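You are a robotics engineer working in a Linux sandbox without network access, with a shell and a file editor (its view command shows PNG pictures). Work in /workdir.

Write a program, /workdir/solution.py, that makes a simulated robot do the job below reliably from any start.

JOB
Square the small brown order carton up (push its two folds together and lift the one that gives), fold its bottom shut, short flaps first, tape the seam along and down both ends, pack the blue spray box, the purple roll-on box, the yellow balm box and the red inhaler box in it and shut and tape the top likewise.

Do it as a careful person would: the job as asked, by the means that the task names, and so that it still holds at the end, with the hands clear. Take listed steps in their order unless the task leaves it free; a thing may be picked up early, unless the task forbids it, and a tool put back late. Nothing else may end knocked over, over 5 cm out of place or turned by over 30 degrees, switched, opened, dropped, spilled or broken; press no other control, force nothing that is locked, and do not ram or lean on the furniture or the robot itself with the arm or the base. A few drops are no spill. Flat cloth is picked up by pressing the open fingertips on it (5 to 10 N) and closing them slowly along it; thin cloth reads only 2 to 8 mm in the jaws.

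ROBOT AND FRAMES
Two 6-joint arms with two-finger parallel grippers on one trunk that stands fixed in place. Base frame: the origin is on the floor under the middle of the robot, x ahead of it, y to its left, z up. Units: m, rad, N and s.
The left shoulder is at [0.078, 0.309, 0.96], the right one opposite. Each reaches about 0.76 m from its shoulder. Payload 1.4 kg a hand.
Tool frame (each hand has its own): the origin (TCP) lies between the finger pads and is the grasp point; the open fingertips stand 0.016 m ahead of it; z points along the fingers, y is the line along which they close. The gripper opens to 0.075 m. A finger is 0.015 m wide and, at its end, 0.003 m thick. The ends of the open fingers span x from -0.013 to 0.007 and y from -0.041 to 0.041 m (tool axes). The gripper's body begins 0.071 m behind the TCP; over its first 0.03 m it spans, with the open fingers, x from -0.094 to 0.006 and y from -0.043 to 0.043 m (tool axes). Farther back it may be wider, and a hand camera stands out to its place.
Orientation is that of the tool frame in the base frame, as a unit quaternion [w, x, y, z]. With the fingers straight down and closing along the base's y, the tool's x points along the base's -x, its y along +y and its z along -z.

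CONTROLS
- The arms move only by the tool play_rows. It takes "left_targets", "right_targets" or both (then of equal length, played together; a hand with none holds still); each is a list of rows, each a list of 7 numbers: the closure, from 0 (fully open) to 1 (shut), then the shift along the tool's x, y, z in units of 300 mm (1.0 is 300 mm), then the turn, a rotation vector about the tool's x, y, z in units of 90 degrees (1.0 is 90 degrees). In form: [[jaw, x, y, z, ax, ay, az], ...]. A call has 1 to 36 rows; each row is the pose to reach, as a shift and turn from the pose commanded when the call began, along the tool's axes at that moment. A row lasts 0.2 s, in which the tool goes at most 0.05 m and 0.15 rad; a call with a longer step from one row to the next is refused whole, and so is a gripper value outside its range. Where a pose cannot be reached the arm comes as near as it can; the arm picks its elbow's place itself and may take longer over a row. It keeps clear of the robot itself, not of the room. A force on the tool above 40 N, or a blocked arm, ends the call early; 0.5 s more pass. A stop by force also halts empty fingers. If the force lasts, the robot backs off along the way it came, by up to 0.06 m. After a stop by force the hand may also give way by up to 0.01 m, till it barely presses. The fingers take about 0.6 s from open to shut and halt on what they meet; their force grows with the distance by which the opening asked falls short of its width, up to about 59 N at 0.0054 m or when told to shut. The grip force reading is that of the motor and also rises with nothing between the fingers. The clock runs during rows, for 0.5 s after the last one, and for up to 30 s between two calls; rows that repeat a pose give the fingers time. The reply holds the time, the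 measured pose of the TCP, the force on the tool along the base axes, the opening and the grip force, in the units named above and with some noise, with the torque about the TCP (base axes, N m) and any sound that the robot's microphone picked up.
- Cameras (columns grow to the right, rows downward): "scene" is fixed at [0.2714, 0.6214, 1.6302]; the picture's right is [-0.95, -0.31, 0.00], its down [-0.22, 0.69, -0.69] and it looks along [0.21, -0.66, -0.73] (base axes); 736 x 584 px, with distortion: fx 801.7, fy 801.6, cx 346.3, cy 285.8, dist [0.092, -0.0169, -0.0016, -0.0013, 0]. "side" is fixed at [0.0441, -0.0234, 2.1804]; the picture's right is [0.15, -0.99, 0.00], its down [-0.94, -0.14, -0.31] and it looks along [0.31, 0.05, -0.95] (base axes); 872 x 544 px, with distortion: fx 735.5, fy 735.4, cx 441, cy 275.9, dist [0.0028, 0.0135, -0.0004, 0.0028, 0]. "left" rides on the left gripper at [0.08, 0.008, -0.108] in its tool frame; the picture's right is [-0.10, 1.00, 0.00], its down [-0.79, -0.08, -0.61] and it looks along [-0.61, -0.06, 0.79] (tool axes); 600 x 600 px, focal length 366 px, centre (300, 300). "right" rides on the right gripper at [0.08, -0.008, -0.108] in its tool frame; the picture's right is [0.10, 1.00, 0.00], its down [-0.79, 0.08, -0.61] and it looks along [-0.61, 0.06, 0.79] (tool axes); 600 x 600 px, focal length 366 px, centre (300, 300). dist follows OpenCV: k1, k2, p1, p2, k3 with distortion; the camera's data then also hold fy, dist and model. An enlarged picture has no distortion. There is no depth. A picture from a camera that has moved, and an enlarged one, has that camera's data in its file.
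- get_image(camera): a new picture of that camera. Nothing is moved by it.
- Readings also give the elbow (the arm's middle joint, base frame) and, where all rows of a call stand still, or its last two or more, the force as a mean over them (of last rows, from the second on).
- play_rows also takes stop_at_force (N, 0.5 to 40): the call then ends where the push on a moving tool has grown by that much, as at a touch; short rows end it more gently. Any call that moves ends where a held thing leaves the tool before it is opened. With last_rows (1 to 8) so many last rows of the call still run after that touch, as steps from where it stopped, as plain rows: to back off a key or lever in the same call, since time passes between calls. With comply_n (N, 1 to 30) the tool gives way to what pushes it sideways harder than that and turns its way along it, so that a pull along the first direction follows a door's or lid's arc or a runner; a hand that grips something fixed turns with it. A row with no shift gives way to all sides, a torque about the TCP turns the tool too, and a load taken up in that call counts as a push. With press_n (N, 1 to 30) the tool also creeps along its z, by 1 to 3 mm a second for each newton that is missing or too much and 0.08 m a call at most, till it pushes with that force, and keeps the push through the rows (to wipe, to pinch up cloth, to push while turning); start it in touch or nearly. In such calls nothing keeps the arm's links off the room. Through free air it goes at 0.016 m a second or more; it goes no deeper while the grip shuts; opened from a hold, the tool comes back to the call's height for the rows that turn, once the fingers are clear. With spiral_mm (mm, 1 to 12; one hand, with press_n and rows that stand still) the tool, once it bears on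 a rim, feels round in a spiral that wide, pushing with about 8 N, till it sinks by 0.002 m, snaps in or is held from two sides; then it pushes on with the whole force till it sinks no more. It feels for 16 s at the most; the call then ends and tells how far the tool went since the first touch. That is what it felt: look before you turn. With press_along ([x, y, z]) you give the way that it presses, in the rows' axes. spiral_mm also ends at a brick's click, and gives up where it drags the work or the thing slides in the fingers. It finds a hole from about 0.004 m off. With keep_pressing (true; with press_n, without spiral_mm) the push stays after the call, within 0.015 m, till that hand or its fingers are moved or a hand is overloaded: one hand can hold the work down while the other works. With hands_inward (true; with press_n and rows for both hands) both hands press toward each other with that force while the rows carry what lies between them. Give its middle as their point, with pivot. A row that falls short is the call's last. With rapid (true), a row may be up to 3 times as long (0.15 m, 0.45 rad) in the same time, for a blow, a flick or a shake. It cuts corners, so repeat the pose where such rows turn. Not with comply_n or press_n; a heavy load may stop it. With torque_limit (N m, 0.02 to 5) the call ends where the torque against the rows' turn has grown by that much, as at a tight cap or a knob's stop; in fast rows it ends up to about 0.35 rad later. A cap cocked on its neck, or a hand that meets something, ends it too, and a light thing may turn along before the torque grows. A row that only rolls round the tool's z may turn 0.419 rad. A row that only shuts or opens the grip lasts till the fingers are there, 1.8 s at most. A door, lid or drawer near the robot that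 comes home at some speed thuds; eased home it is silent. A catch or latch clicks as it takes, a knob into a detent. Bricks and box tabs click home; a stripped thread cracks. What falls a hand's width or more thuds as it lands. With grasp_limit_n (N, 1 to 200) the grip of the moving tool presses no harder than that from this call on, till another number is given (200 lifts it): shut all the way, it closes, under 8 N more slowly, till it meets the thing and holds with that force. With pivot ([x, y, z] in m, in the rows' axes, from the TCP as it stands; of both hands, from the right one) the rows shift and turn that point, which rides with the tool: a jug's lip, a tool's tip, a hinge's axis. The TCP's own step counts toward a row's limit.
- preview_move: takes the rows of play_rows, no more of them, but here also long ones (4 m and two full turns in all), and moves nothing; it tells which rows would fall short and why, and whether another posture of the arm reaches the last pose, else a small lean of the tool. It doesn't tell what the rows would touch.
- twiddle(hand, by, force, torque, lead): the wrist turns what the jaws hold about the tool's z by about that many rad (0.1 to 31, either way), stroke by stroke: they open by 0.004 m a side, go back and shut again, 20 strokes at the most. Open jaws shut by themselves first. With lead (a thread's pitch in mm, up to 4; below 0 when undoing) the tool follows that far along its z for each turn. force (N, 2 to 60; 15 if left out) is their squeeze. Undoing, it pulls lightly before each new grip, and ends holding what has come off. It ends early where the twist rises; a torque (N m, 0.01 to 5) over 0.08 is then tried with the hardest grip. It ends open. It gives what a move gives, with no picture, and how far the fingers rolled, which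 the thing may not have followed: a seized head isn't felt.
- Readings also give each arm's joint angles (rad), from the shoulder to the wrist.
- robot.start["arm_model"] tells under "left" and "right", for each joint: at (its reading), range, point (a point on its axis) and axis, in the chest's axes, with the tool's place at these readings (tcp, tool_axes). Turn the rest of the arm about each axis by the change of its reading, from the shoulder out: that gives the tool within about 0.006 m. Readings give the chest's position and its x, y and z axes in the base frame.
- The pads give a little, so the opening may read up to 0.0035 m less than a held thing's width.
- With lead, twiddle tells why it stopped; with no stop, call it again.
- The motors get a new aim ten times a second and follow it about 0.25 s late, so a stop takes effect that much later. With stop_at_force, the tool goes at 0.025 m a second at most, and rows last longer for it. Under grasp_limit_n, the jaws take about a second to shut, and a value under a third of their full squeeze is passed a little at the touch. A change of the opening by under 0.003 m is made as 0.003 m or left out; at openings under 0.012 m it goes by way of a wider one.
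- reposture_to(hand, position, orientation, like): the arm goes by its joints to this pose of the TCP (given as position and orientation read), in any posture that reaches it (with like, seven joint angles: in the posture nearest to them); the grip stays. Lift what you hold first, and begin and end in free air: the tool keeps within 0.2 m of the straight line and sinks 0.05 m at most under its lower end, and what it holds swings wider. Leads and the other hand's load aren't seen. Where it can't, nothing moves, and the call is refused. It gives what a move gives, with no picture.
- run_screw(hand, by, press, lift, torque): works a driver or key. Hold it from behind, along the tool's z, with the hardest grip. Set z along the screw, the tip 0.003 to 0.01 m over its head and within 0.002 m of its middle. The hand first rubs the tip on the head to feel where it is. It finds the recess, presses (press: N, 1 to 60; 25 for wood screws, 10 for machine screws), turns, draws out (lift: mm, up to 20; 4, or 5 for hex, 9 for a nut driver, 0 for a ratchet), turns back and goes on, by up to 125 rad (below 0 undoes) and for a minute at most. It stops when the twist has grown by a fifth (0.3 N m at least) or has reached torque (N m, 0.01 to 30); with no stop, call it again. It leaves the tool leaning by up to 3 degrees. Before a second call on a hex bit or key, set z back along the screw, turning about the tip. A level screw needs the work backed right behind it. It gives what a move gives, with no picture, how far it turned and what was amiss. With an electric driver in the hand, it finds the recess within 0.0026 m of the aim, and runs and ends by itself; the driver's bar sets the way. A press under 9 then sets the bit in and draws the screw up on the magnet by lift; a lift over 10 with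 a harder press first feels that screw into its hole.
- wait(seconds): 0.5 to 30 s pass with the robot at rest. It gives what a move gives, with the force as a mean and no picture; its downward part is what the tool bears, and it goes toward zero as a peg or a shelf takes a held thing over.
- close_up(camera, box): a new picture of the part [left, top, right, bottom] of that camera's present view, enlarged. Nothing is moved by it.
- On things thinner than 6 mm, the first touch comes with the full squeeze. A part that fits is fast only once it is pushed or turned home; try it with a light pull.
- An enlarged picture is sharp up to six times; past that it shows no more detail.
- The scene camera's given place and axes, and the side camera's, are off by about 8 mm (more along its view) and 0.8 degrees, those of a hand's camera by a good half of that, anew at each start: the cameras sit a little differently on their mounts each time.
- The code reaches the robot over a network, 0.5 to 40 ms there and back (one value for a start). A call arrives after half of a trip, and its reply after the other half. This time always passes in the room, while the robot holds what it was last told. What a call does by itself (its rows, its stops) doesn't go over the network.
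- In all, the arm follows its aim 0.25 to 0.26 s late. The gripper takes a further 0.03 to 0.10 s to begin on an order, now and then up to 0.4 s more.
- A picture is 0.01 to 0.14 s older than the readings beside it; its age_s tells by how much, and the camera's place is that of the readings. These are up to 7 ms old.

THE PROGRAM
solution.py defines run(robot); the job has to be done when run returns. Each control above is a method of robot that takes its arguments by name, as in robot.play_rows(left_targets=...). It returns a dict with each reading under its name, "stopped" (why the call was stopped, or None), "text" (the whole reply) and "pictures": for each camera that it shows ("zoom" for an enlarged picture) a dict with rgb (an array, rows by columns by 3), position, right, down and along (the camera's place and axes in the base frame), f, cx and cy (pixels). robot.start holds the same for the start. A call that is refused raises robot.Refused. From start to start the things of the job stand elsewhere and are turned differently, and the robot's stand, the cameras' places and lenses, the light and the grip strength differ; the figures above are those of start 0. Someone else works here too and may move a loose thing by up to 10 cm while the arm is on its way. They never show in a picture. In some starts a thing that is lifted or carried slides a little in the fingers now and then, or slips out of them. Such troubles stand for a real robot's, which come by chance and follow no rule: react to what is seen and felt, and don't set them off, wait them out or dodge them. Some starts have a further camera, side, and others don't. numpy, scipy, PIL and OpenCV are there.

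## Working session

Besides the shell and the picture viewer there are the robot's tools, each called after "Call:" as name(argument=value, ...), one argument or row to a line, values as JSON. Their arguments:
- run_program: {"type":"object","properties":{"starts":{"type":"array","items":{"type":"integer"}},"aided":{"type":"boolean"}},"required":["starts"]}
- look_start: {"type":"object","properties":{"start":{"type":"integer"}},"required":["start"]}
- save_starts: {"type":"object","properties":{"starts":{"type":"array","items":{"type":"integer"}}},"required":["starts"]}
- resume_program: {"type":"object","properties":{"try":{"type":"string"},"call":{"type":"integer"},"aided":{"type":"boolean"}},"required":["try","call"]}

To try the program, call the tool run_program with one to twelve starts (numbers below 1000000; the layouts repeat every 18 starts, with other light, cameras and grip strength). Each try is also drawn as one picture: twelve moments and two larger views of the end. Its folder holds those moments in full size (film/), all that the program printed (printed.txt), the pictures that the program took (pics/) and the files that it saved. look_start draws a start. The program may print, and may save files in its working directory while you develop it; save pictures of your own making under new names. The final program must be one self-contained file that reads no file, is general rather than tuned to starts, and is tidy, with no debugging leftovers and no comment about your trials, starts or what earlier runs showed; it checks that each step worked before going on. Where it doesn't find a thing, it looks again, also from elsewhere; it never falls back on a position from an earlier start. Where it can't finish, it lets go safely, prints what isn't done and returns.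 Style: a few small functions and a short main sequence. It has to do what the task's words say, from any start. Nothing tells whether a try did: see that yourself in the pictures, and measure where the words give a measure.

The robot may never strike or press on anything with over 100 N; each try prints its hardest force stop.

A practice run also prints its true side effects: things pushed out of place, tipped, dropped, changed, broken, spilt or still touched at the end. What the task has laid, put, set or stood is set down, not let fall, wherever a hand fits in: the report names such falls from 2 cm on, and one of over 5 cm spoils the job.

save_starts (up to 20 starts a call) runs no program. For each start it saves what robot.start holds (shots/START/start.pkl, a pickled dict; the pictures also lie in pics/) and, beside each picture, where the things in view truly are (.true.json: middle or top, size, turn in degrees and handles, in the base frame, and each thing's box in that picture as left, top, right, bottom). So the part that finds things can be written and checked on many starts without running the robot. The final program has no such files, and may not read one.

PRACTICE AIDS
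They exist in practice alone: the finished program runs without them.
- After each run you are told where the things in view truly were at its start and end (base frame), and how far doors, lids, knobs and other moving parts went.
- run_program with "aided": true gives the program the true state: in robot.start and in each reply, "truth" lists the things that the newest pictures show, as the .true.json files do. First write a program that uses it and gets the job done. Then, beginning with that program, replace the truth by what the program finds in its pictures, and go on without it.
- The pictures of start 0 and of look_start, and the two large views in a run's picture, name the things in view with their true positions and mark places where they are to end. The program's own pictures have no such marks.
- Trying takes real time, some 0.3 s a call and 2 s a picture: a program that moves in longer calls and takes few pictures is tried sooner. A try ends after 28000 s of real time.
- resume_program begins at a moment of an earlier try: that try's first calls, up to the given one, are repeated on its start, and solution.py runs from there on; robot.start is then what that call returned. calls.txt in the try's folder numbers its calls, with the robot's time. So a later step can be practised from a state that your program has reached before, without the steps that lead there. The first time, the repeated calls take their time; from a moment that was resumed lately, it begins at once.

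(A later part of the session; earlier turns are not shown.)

Call:
run_program(
  starts=[3,9,13],
  aided=true,
)

```text
start 3: the program ran to its end; ended at 402 s after 320 calls; force stops 0; side effects: none; picture: runs/071_start3/film.png
truly, at the start (base frame, m): small brown order carton middle [0.395, -0.147, 0.742], turned -108.0 degrees; blue spray box middle [0.285, 0.301, 0.757], turned 43.0 degrees; small brown order carton inside top [0.35, -0.133, 0.818], turned -108.0 degrees; purple roll-on box middle [0.448, 0.285, 0.757], turned -118.0 degrees; yellow balm box middle [0.401, 0.141, 0.757], turned 2.0 degrees; red inhaler box middle [0.385, 0.06, 0.781], turned 4.0 degrees; small brown order carton left bottom flap middle [0.319, -0.097, 0.748], turned to 0.0 degrees (shut 90.0, open 0.0); small brown order carton front bottom flap middle [0.308, -0.12, 0.742], turned to 0.0 degrees (shut 90.0, open 0.0); small brown order carton left wall middle [0.403, -0.124, 0.748], turned to 2.0 degrees (shut 90.0, open 0.0); small brown order carton back bottom flap middle [0.262, -0.262, 0.751], turned to 0.0 degrees (shut 90.0, open 0.0); small brown order carton right bottom flap middle [0.258, -0.287, 0.744], turned to -0.0 degrees (shut 90.0, open 0.0); small brown order carton back wall middle [0.349, -0.29, 0.751], turned to 178.0 degrees (shut 90.0, open 0.0); small brown order carton left top flap middle [0.486, -0.15, 0.748], turned to 0.0 degrees (shut 90.0, open 0.0); small brown order carton front top flap middle [0.482, -0.175, 0.742], turned to 0.0 degrees (shut 90.0, open 0.0); small brown order carton right wall middle [0.342, -0.314, 0.744], turned to 2.0 degrees (shut 90.0, open 0.0); carton leaflet middle [0.638, 0.12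, 0.873], turned -90.0 degrees
truly, at the end (base frame, m): small brown order carton middle [0.339, -0.179, 0.742], turned -93.0 degrees; blue spray box middle [0.285, 0.301, 0.757], turned 43.0 degrees; small brown order carton inside top [0.292, -0.176, 0.818], turned -93.0 degrees; purple roll-on box middle [0.448, 0.285, 0.757], turned -118.0 degrees; yellow balm box middle [0.386, 0.028, 0.757], turned 85.0 degrees; red inhaler box middle [0.639, -0.4, 0.781], turned -1.0 degrees; small brown order carton left top flap middle [0.428, -0.159, 0.748], turned to 0.0 degrees (shut 90.0, open 0.0); small brown order carton front top flap middle [0.43, -0.184, 0.742], turned to 0.1 degrees (shut 90.0, open 0.0); small brown order carton left wall middle [0.34, -0.153, 0.748], turned to 2.0 degrees (shut 90.0, open 0.0); carton leaflet middle [0.638, 0.12, 0.873], turned -90.0 degrees; small brown order carton left bottom flap middle [0.253, -0.148, 0.748], turned to 0.0 degrees (shut 90.0, open 0.0); small brown order carton front bottom flap middle [0.248, -0.173, 0.742], turned to 0.1 degrees (shut 90.0, open 0.0); small brown order carton back top flap middle [0.421, -0.334, 0.751], turned to 0.0 degrees (shut 90.0, open 0.0); small brown order carton back wall middle [0.33, -0.328, 0.751], turned to 178.0 degrees (shut 90.0, open 0.0); small brown order carton right top flap middle [0.416, -0.358, 0.744], turned to 0.0 degrees (shut 90.0, open 0.0); small brown order carton right wall middle [0.329, -0.353, 0.744], turned to 2.0 degrees (shut 90.0, open 0.0)
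truly, parts that move: small brown order carton left bottom flap turns from 90 (shut) to 0 (open) degrees: 0 at the start, 0 to 0 on the way, 0 at the end; small brown order carton front bottom flap turns from 90 (shut) to 0 (open) degrees: 0 at the start, 0 to 0.1 on the way, 0.1 at the end; small brown order carton left wall turns from 90 (shut) to 0 (open) degrees: 2 at the start, 2 to 2 on the way, 2 at the end; small brown order carton back bottom flap turns from 90 (shut) to 0 (open) degrees: 0 at the start, 0 to 0 on the way, 0 at the end; small brown order carton right bottom flap turns from 90 (shut) to 0 (open) degrees: -0 at the start, -0 to -0 on the way, -0 at the end; small brown order carton back wall turns from 90 (shut) to 0 (open) degrees: 178 at the start, 178 to 178 on the way, 178 at the end; small brown order carton left top flap turns from 90 (shut) to 0 (open) degrees: 0 at the start, 0 to 0 on the way, 0 at the end; small brown order carton front top flap turns from 90 (shut) to 0 (open) degrees: 0 at the start, 0 to 0.1 on the way, 0.1 at the end
done 0 get its bearings real 44s
  carton err [-3.358 -2.035  0.268]
  fixed ['scene', 'side'] offs [ 0.2  0.7 -0.2 -1.6  0.5  0.5] [-0.1  0.5  0.5  2.1 -1.2 -4.9]
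== state 1 call 42 t=84
done 1 find the things real 35s
  table [ 0.223 -0.16   0.   ] [0.52  0.975]
  blue[-5 1 0]   purple[-5 1 -0]   yellow[-4 0 0]   red[-4 -1 0]   leaflet[-3 1 0]   gun[-2 -1 0] 
== state 2 call 60 t=130
done 2 slide the carton aside real 17s
  carton err [-40.878 -36.128  14.771]
  fixed ['scene', 'side'] offs [ 0.1  0.7 -0.1 -1.5  0.3  0.5] [-0.1  0.5  0.5  2.1 -1.2 -4.9]
== state 3 call 82 t=163
  107 carry_box right red [ 0.638 -0.399 -0.234]  19s
  128 slide_box left yellow [ 0.371  0.021 80.854] flat 20s
  160 tumble yellow [ 0.372  0.021 81.546] flat 28s
  192 tumble yellow [ 0.373  0.022 82.461] flat 19s
  224 tumble yellow [ 0.376  0.024 81.352] flat 19s
  256 tumble yellow [ 0.378  0.025 85.35 ] flat 20s
  288 tumble yellow [ 0.382  0.026 85.056] flat 20s
  320 tumble yellow [ 0.384  0.028 84.976] flat 22s
FAILED at call 320 ['store_boxes:1517', 'tumble:1784'] RuntimeError('enough')
== state fail call 320 t=401

start 9: the program ran to its end; ended at 619 s after 443 calls; force stops 0; side effects: none; picture: runs/071_start9/film.png
truly, at the start (base frame, m): small brown order carton middle [0.42, -0.299, 0.742], turned -81.0 degrees; blue spray box middle [0.293, 0.153, 0.757], turned 174.0 degrees; small brown order carton inside top [0.374, -0.307, 0.818], turned -81.0 degrees; purple roll-on box middle [0.425, 0.077, 0.757], turned 27.0 degrees; yellow balm box middle [0.375, -0.021, 0.781], turned 0.0 degrees; red inhaler box middle [0.44, -0.103, 0.757], turned 162.0 degrees; small brown order carton left bottom flap middle [0.33, -0.289, 0.748], turned to 0.0 degrees (shut 90.0, open 0.0); small brown order carton front bottom flap middle [0.33, -0.314, 0.742], turned to 0.0 degrees (shut 90.0, open 0.0); small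 brown order carton left wall middle [0.416, -0.275, 0.748], turned to 2.0 degrees (shut 90.0, open 0.0); small brown order carton left top flap middle [0.502, -0.261, 0.748], turned to 0.0 degrees (shut 90.0, open 0.0); small brown order carton back bottom flap middle [0.354, -0.462, 0.751], turned to 0.0 degrees (shut 90.0, open 0.0); small brown order carton front top flap middle [0.51, -0.285, 0.742], turned to 0.0 degrees (shut 90.0, open 0.0); brown gift tray middle [0.5, 0.35, 0.755], turned -90.0 degrees; small brown order carton back wall middle [0.444, -0.447, 0.751], turned to 178.0 degrees (shut 90.0, open 0.0); small brown order carton right bottom flap middle [0.362, -0.486, 0.744], turned to -0.0 degrees (shut 90.0, open 0.0); small brown order carton right wall middle [0.448, -0.472, 0.744], turned to 2.0 degrees (shut 90.0, open 0.0)
truly, at the end (base frame, m): small brown order carton middle [0.371, -0.127, 0.742], turned -99.0 degrees; blue spray box middle [0.64, -0.341, 0.781], turned 0.0 degrees; small brown order carton inside top [0.325, -0.119, 0.818], turned -99.0 degrees; purple roll-on box middle [0.64, -0.414, 0.781], turned 1.0 degrees; yellow balm box middle [0.645, -0.55, 0.781], turned 0.0 degrees; red inhaler box middle [0.642, -0.48, 0.781], turned 1.0 degrees; small brown order carton right wall middle [0.356, -0.223, 0.819], turned to 92.7 degrees (shut 90.0, open 0.0); small brown order carton back wall middle [0.373, -0.119, 0.895], turned to 87.3 degrees (shut 90.0, open 0.0); small brown order carton left wall middle [0.388, -0.022, 0.819], turned to 92.7 degrees (shut 90.0, open 0.0); small brown order carton right top flap middle [0.442, -0.238, 0.818], turned to 0.0 degrees (shut 90.0, open 0.0); small brown order carton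 right bottom flap middle [0.269, -0.209, 0.818], turned to -0.0 degrees (shut 90.0, open 0.0); small brown order carton back top flap middle [0.463, -0.134, 0.895], turned to 0.0 degrees (shut 90.0, open 0.0); small brown order carton back bottom flap middle [0.282, -0.105, 0.895], turned to 0.0 degrees (shut 90.0, open 0.0); small brown order carton left bottom flap middle [0.302, -0.008, 0.819], turned to 0.0 degrees (shut 90.0, open 0.0); small brown order carton left top flap middle [0.475, -0.037, 0.819], turned to 0.0 degrees (shut 90.0, open 0.0); small brown order carton front top flap middle [0.462, -0.141, 0.742], turned to 0.2 degrees (shut 90.0, open 0.0)
truly, parts that move: small brown order carton left bottom flap turns from 90 (shut) to 0 (open) degrees: 0 at the start, 0 to 0 on the way, 0 at the end; small brown order carton front bottom flap turns from 90 (shut) to 0 (open) degrees: 0 at the start, 0 to 0.6 on the way, 0.5 at the end; small brown order carton left wall turns from 90 (shut) to 0 (open) degrees: 2 at the start, 2 to 135 on the way, 92.7 at the end; small brown order carton left top flap turns from 90 (shut) to 0 (open) degrees: 0 at the start, 0 to 0 on the way, 0 at the end; small brown order carton back bottom flap turns from 90 (shut) to 0 (open) degrees: 0 at the start, 0 to 0 on the way, 0 at the end; small brown order carton front top flap turns from 90 (shut) to 0 (open) degrees: 0 at the start, 0 to 0.2 on the way, 0.2 at the end; small brown order carton back wall turns from 90 (shut) to 0 (open) degrees: 178 at the start, 45 to 178 on the way, 87.3 at the end; small brown order carton right bottom flap turns from 90 (shut) to 0 (open) degrees: -0 at the start, -0 to -0 on the way, -0 at the end
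done 0 get its bearings real 43s
  carton err [-2.771 -2.24  -0.184]
  fixed ['scene', 'side'] offs [ 0.3  1.2  0.4 -1.   0.9 -0.9] [-0.4  0.5  0.1  2.  -0.4  1.8]
== state 1 call 40 t=77
done 1 find the things real 33s
  table [ 0.222 -0.312  0.   ] [0.52 0.98]
  blue[-3 1 0]   purple[-3 0 0]   yellow[-3 0 -0]   red[-3 -0 -0]   gun[-2 -3 0]   leaflet[-4 0 -1] 
== state 2 call 57 t=115
done 2 slide the carton aside real 15s
  carton err [-4.331 -2.028 -0.39 ]
  fixed ['scene', 'side'] offs [ 0.4  1.7  0.2 -1.   1.1 -0.7] [-0.3  0.5  0.1  2.  -0.4  1.8]
== state 3 call 77 t=146
  102 carry_box right yellow [ 0.642 -0.553  0.192]  19s
  132 slide_box left red [  0.331  -0.079 -87.504] flat 37s
  164 tumble red [ 0.399 -0.075 93.154]  26s
  187 carry_box right red [ 0.639 -0.483  0.635]  16s
  208 slide_box left purple [ 0.372 -0.011 75.681] flat 12s
  240 tumble purple [ 0.411 -0.021 77.196]  19s
  263 carry_box right purple [ 0.637 -0.415  0.44 ]  16s
  284 slide_box left blue [  0.37   -0.013 -88.365] flat 12s
  316 tumble blue [ 0.419 -0.011 90.669]  24s
  341 carry_box right blue [ 0.638 -0.343  0.082]  20s
done 3 stand the boxes aside real 204s
  blue[-2 -2 0]   purple[-3 -1 -1]   yellow[-3 -3 0]   red[-3 -3 -0]   gun[-2 -3 0]   leaflet[-4 0 -1] 
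== state 4 call 341 t=464
done 4 bring the carton back real 27s
== state 5 call 383 t=503
  414 lying: fold 20.9 (true 21.0) err [-3. -0. -0.] at [  0.356  -0.2   -99.137]
  443 lying: fold 92.7 (true 92.7) err [-2.  1. -0.] at [  0.369  -0.123 -99.465]
done 5 square the carton real 74s
== state 6 call 443 t=618

start 13: the program ran to its end; ended at 272 s after 184 calls; force stops 0; side effects: order pack is still touched; picture: runs/071_start13/film.png
truly, at the start (base frame, m): small brown order carton middle [0.476, -0.276, 0.742], turned -102.0 degrees; blue spray box middle [0.47, 0.125, 0.781], turned -7.0 degrees; small brown order carton inside top [0.43, -0.266, 0.818], turned -102.0 degrees; purple roll-on box middle [0.536, 0.041, 0.757], turned 177.0 degrees; yellow balm box middle [0.475, -0.021, 0.781], turned 0.0 degrees; red inhaler box middle [0.509, -0.097, 0.757], turned -5.0 degrees; small brown order carton left bottom flap middle [0.395, -0.234, 0.748], turned to 0.0 degrees (shut 90.0, open 0.0); small brown order carton front bottom flap middle [0.386, -0.257, 0.742], turned to 0.0 degrees (shut 90.0, open 0.0); small brown order carton left wall middle [0.481, -0.251, 0.748], turned to 2.0 degrees (shut 90.0, open 0.0); small brown order carton back bottom flap middle [0.356, -0.404, 0.751], turned to 0.0 degrees (shut 90.0, open 0.0); small brown order carton right bottom flap middle [0.354, -0.43, 0.744], turned to -0.0 degrees (shut 90.0, open 0.0); small brown order carton back wall middle [0.445, -0.423, 0.751], turned to 178.0 degrees (shut 90.0, open 0.0); small brown order carton right wall middle [0.44, -0.448, 0.744], turned to 2.0 degrees (shut 90.0, open 0.0); small brown order carton left top flap middle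 [0.566, -0.269, 0.748], turned to 0.0 degrees (shut 90.0, open 0.0); small brown order carton front top flap middle [0.565, -0.295, 0.742], turned to 0.0 degrees (shut 90.0, open 0.0); small brown order carton back top flap middle [0.535, -0.441, 0.751], turned to 0.0 degrees (shut 90.0, open 0.0)
truly, at the end (base frame, m): small brown order carton middle [0.443, -0.318, 0.742], turned -94.0 degrees; blue spray box middle [0.676, -0.471, 0.781], turned 0.0 degrees; small brown order carton inside top [0.396, -0.315, 0.818], turned -94.0 degrees; purple roll-on box middle [0.536, 0.041, 0.757], turned 177.0 degrees; yellow balm box middle [0.674, -0.536, 0.781], turned 0.0 degrees; red inhaler box middle [0.505, -0.133, 0.757], turned -20.0 degrees; small brown order carton left wall middle [0.445, -0.293, 0.748], turned to 2.0 degrees (shut 90.0, open 0.0); small brown order carton left top flap middle [0.532, -0.3, 0.748], turned to 0.0 degrees (shut 90.0, open 0.0); small brown order carton left bottom flap middle [0.358, -0.287, 0.748], turned to 0.0 degrees (shut 90.0, open 0.0); small brown order carton front top flap middle [0.534, -0.325, 0.742], turned to 0.1 degrees (shut 90.0, open 0.0); small brown order carton front bottom flap middle [0.352, -0.312, 0.742], turned to 0.1 degrees (shut 90.0, open 0.0); carton leaflet middle [0.743, -0.035, 0.873], turned -92.0 degrees; small brown order carton back wall middle [0.432, -0.468, 0.751], turned to 178.0 degrees (shut 90.0, open 0.0); small brown order carton back bottom flap middle [0.341, -0.461, 0.751], turned to 0.0 degrees (shut 90.0, open 0.0); small brown order carton back top flap middle [0.523, -0.474, 0.751], turned to 0.0 degrees (shut 90.0, open 0.0); small brown order carton right wall middle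 [0.43, -0.493, 0.744], turned to 2.0 degrees (shut 90.0, open 0.0)
truly, parts that move: small brown order carton left bottom flap turns from 90 (shut) to 0 (open) degrees: 0 at the start, 0 to 0 on the way, 0 at the end; small brown order carton front bottom flap turns from 90 (shut) to 0 (open) degrees: 0 at the start, 0 to 0.1 on the way, 0.1 at the end; small brown order carton left wall turns from 90 (shut) to 0 (open) degrees: 2 at the start, 2 to 2 on the way, 2 at the end; small brown order carton back bottom flap turns from 90 (shut) to 0 (open) degrees: 0 at the start, 0 to 0 on the way, 0 at the end; small brown order carton right bottom flap turns from 90 (shut) to 0 (open) degrees: -0 at the start, -0 to -0 on the way, 0 at the end; small brown order carton back wall turns from 90 (shut) to 0 (open) degrees: 178 at the start, 178 to 178 on the way, 178 at the end; small brown order carton right wall turns from 90 (shut) to 0 (open) degrees: 2 at the start, 2 to 2 on the way, 2 at the end; small brown order carton left top flap turns from 90 (shut) to 0 (open) degrees: 0 at the start, 0 to 0 on the way, 0 at the end
done 0 get its bearings real 39s
  carton err [ 5.727 -0.232  0.225]
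  fixed ['scene', 'side'] offs [-0.2 -0.  -0.1 -3.1 -1.4 -0.8] [-0.2 -0.  -0.1 -2.4 -0.4  3.8]
== state 1 call 41 t=76
done 1 find the things real 31s
  table [ 0.332 -0.312  0.   ] [0.515 0.99 ]
  blue[6 3 0]   purple[6 3 -0]   yellow[6 1 -0]   red[6 0 0]   leaflet[3 -1 0]   gun[6 -1 0] 
== state 2 call 59 t=118
done 2 slide the carton aside real 38s
  carton err [ 2.447 -0.473 -0.331]
  fixed ['scene', 'side'] offs [-0.2  0.1 -0.2 -3.  -1.3 -1.1] [-0.3 -0.  -0.1 -2.4 -0.4  3.8]
== state 3 call 119 t=180
  143 carry_box right yellow [ 0.682 -0.542  0.311]  26s
  169 carry_box right blue [ 0.679 -0.476 -0.705]  30s
   NOTE 184 ['stopped in row 3 (left hand): the arm was blocked (hand on something outside); the commanded pose is now the measured one']
FAILED at call 184 ['store_boxes:1517', 'g:1761', 'slide_box:1366', 'slide:1208', 'press:359', 'move:471', 'send:438', 'take:447'] Trouble('a move ended early: stopped in row 3 (left hand): the arm was blocked (hand on something outside); the commanded pose is now the measured one')
== state fail call 184 t=272
```

```bash
cd /workdir; wc -l src/*.py
```

```text
   98 src/harness.py
  148 src/p1_geometry.py
  384 src/p2_arm.py
  247 src/p3_vision.py
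  349 src/p4_things.py
  392 src/p5_boxes.py
  144 src/p6_square.py
   13 src/p9_main.py
 1775 total
```

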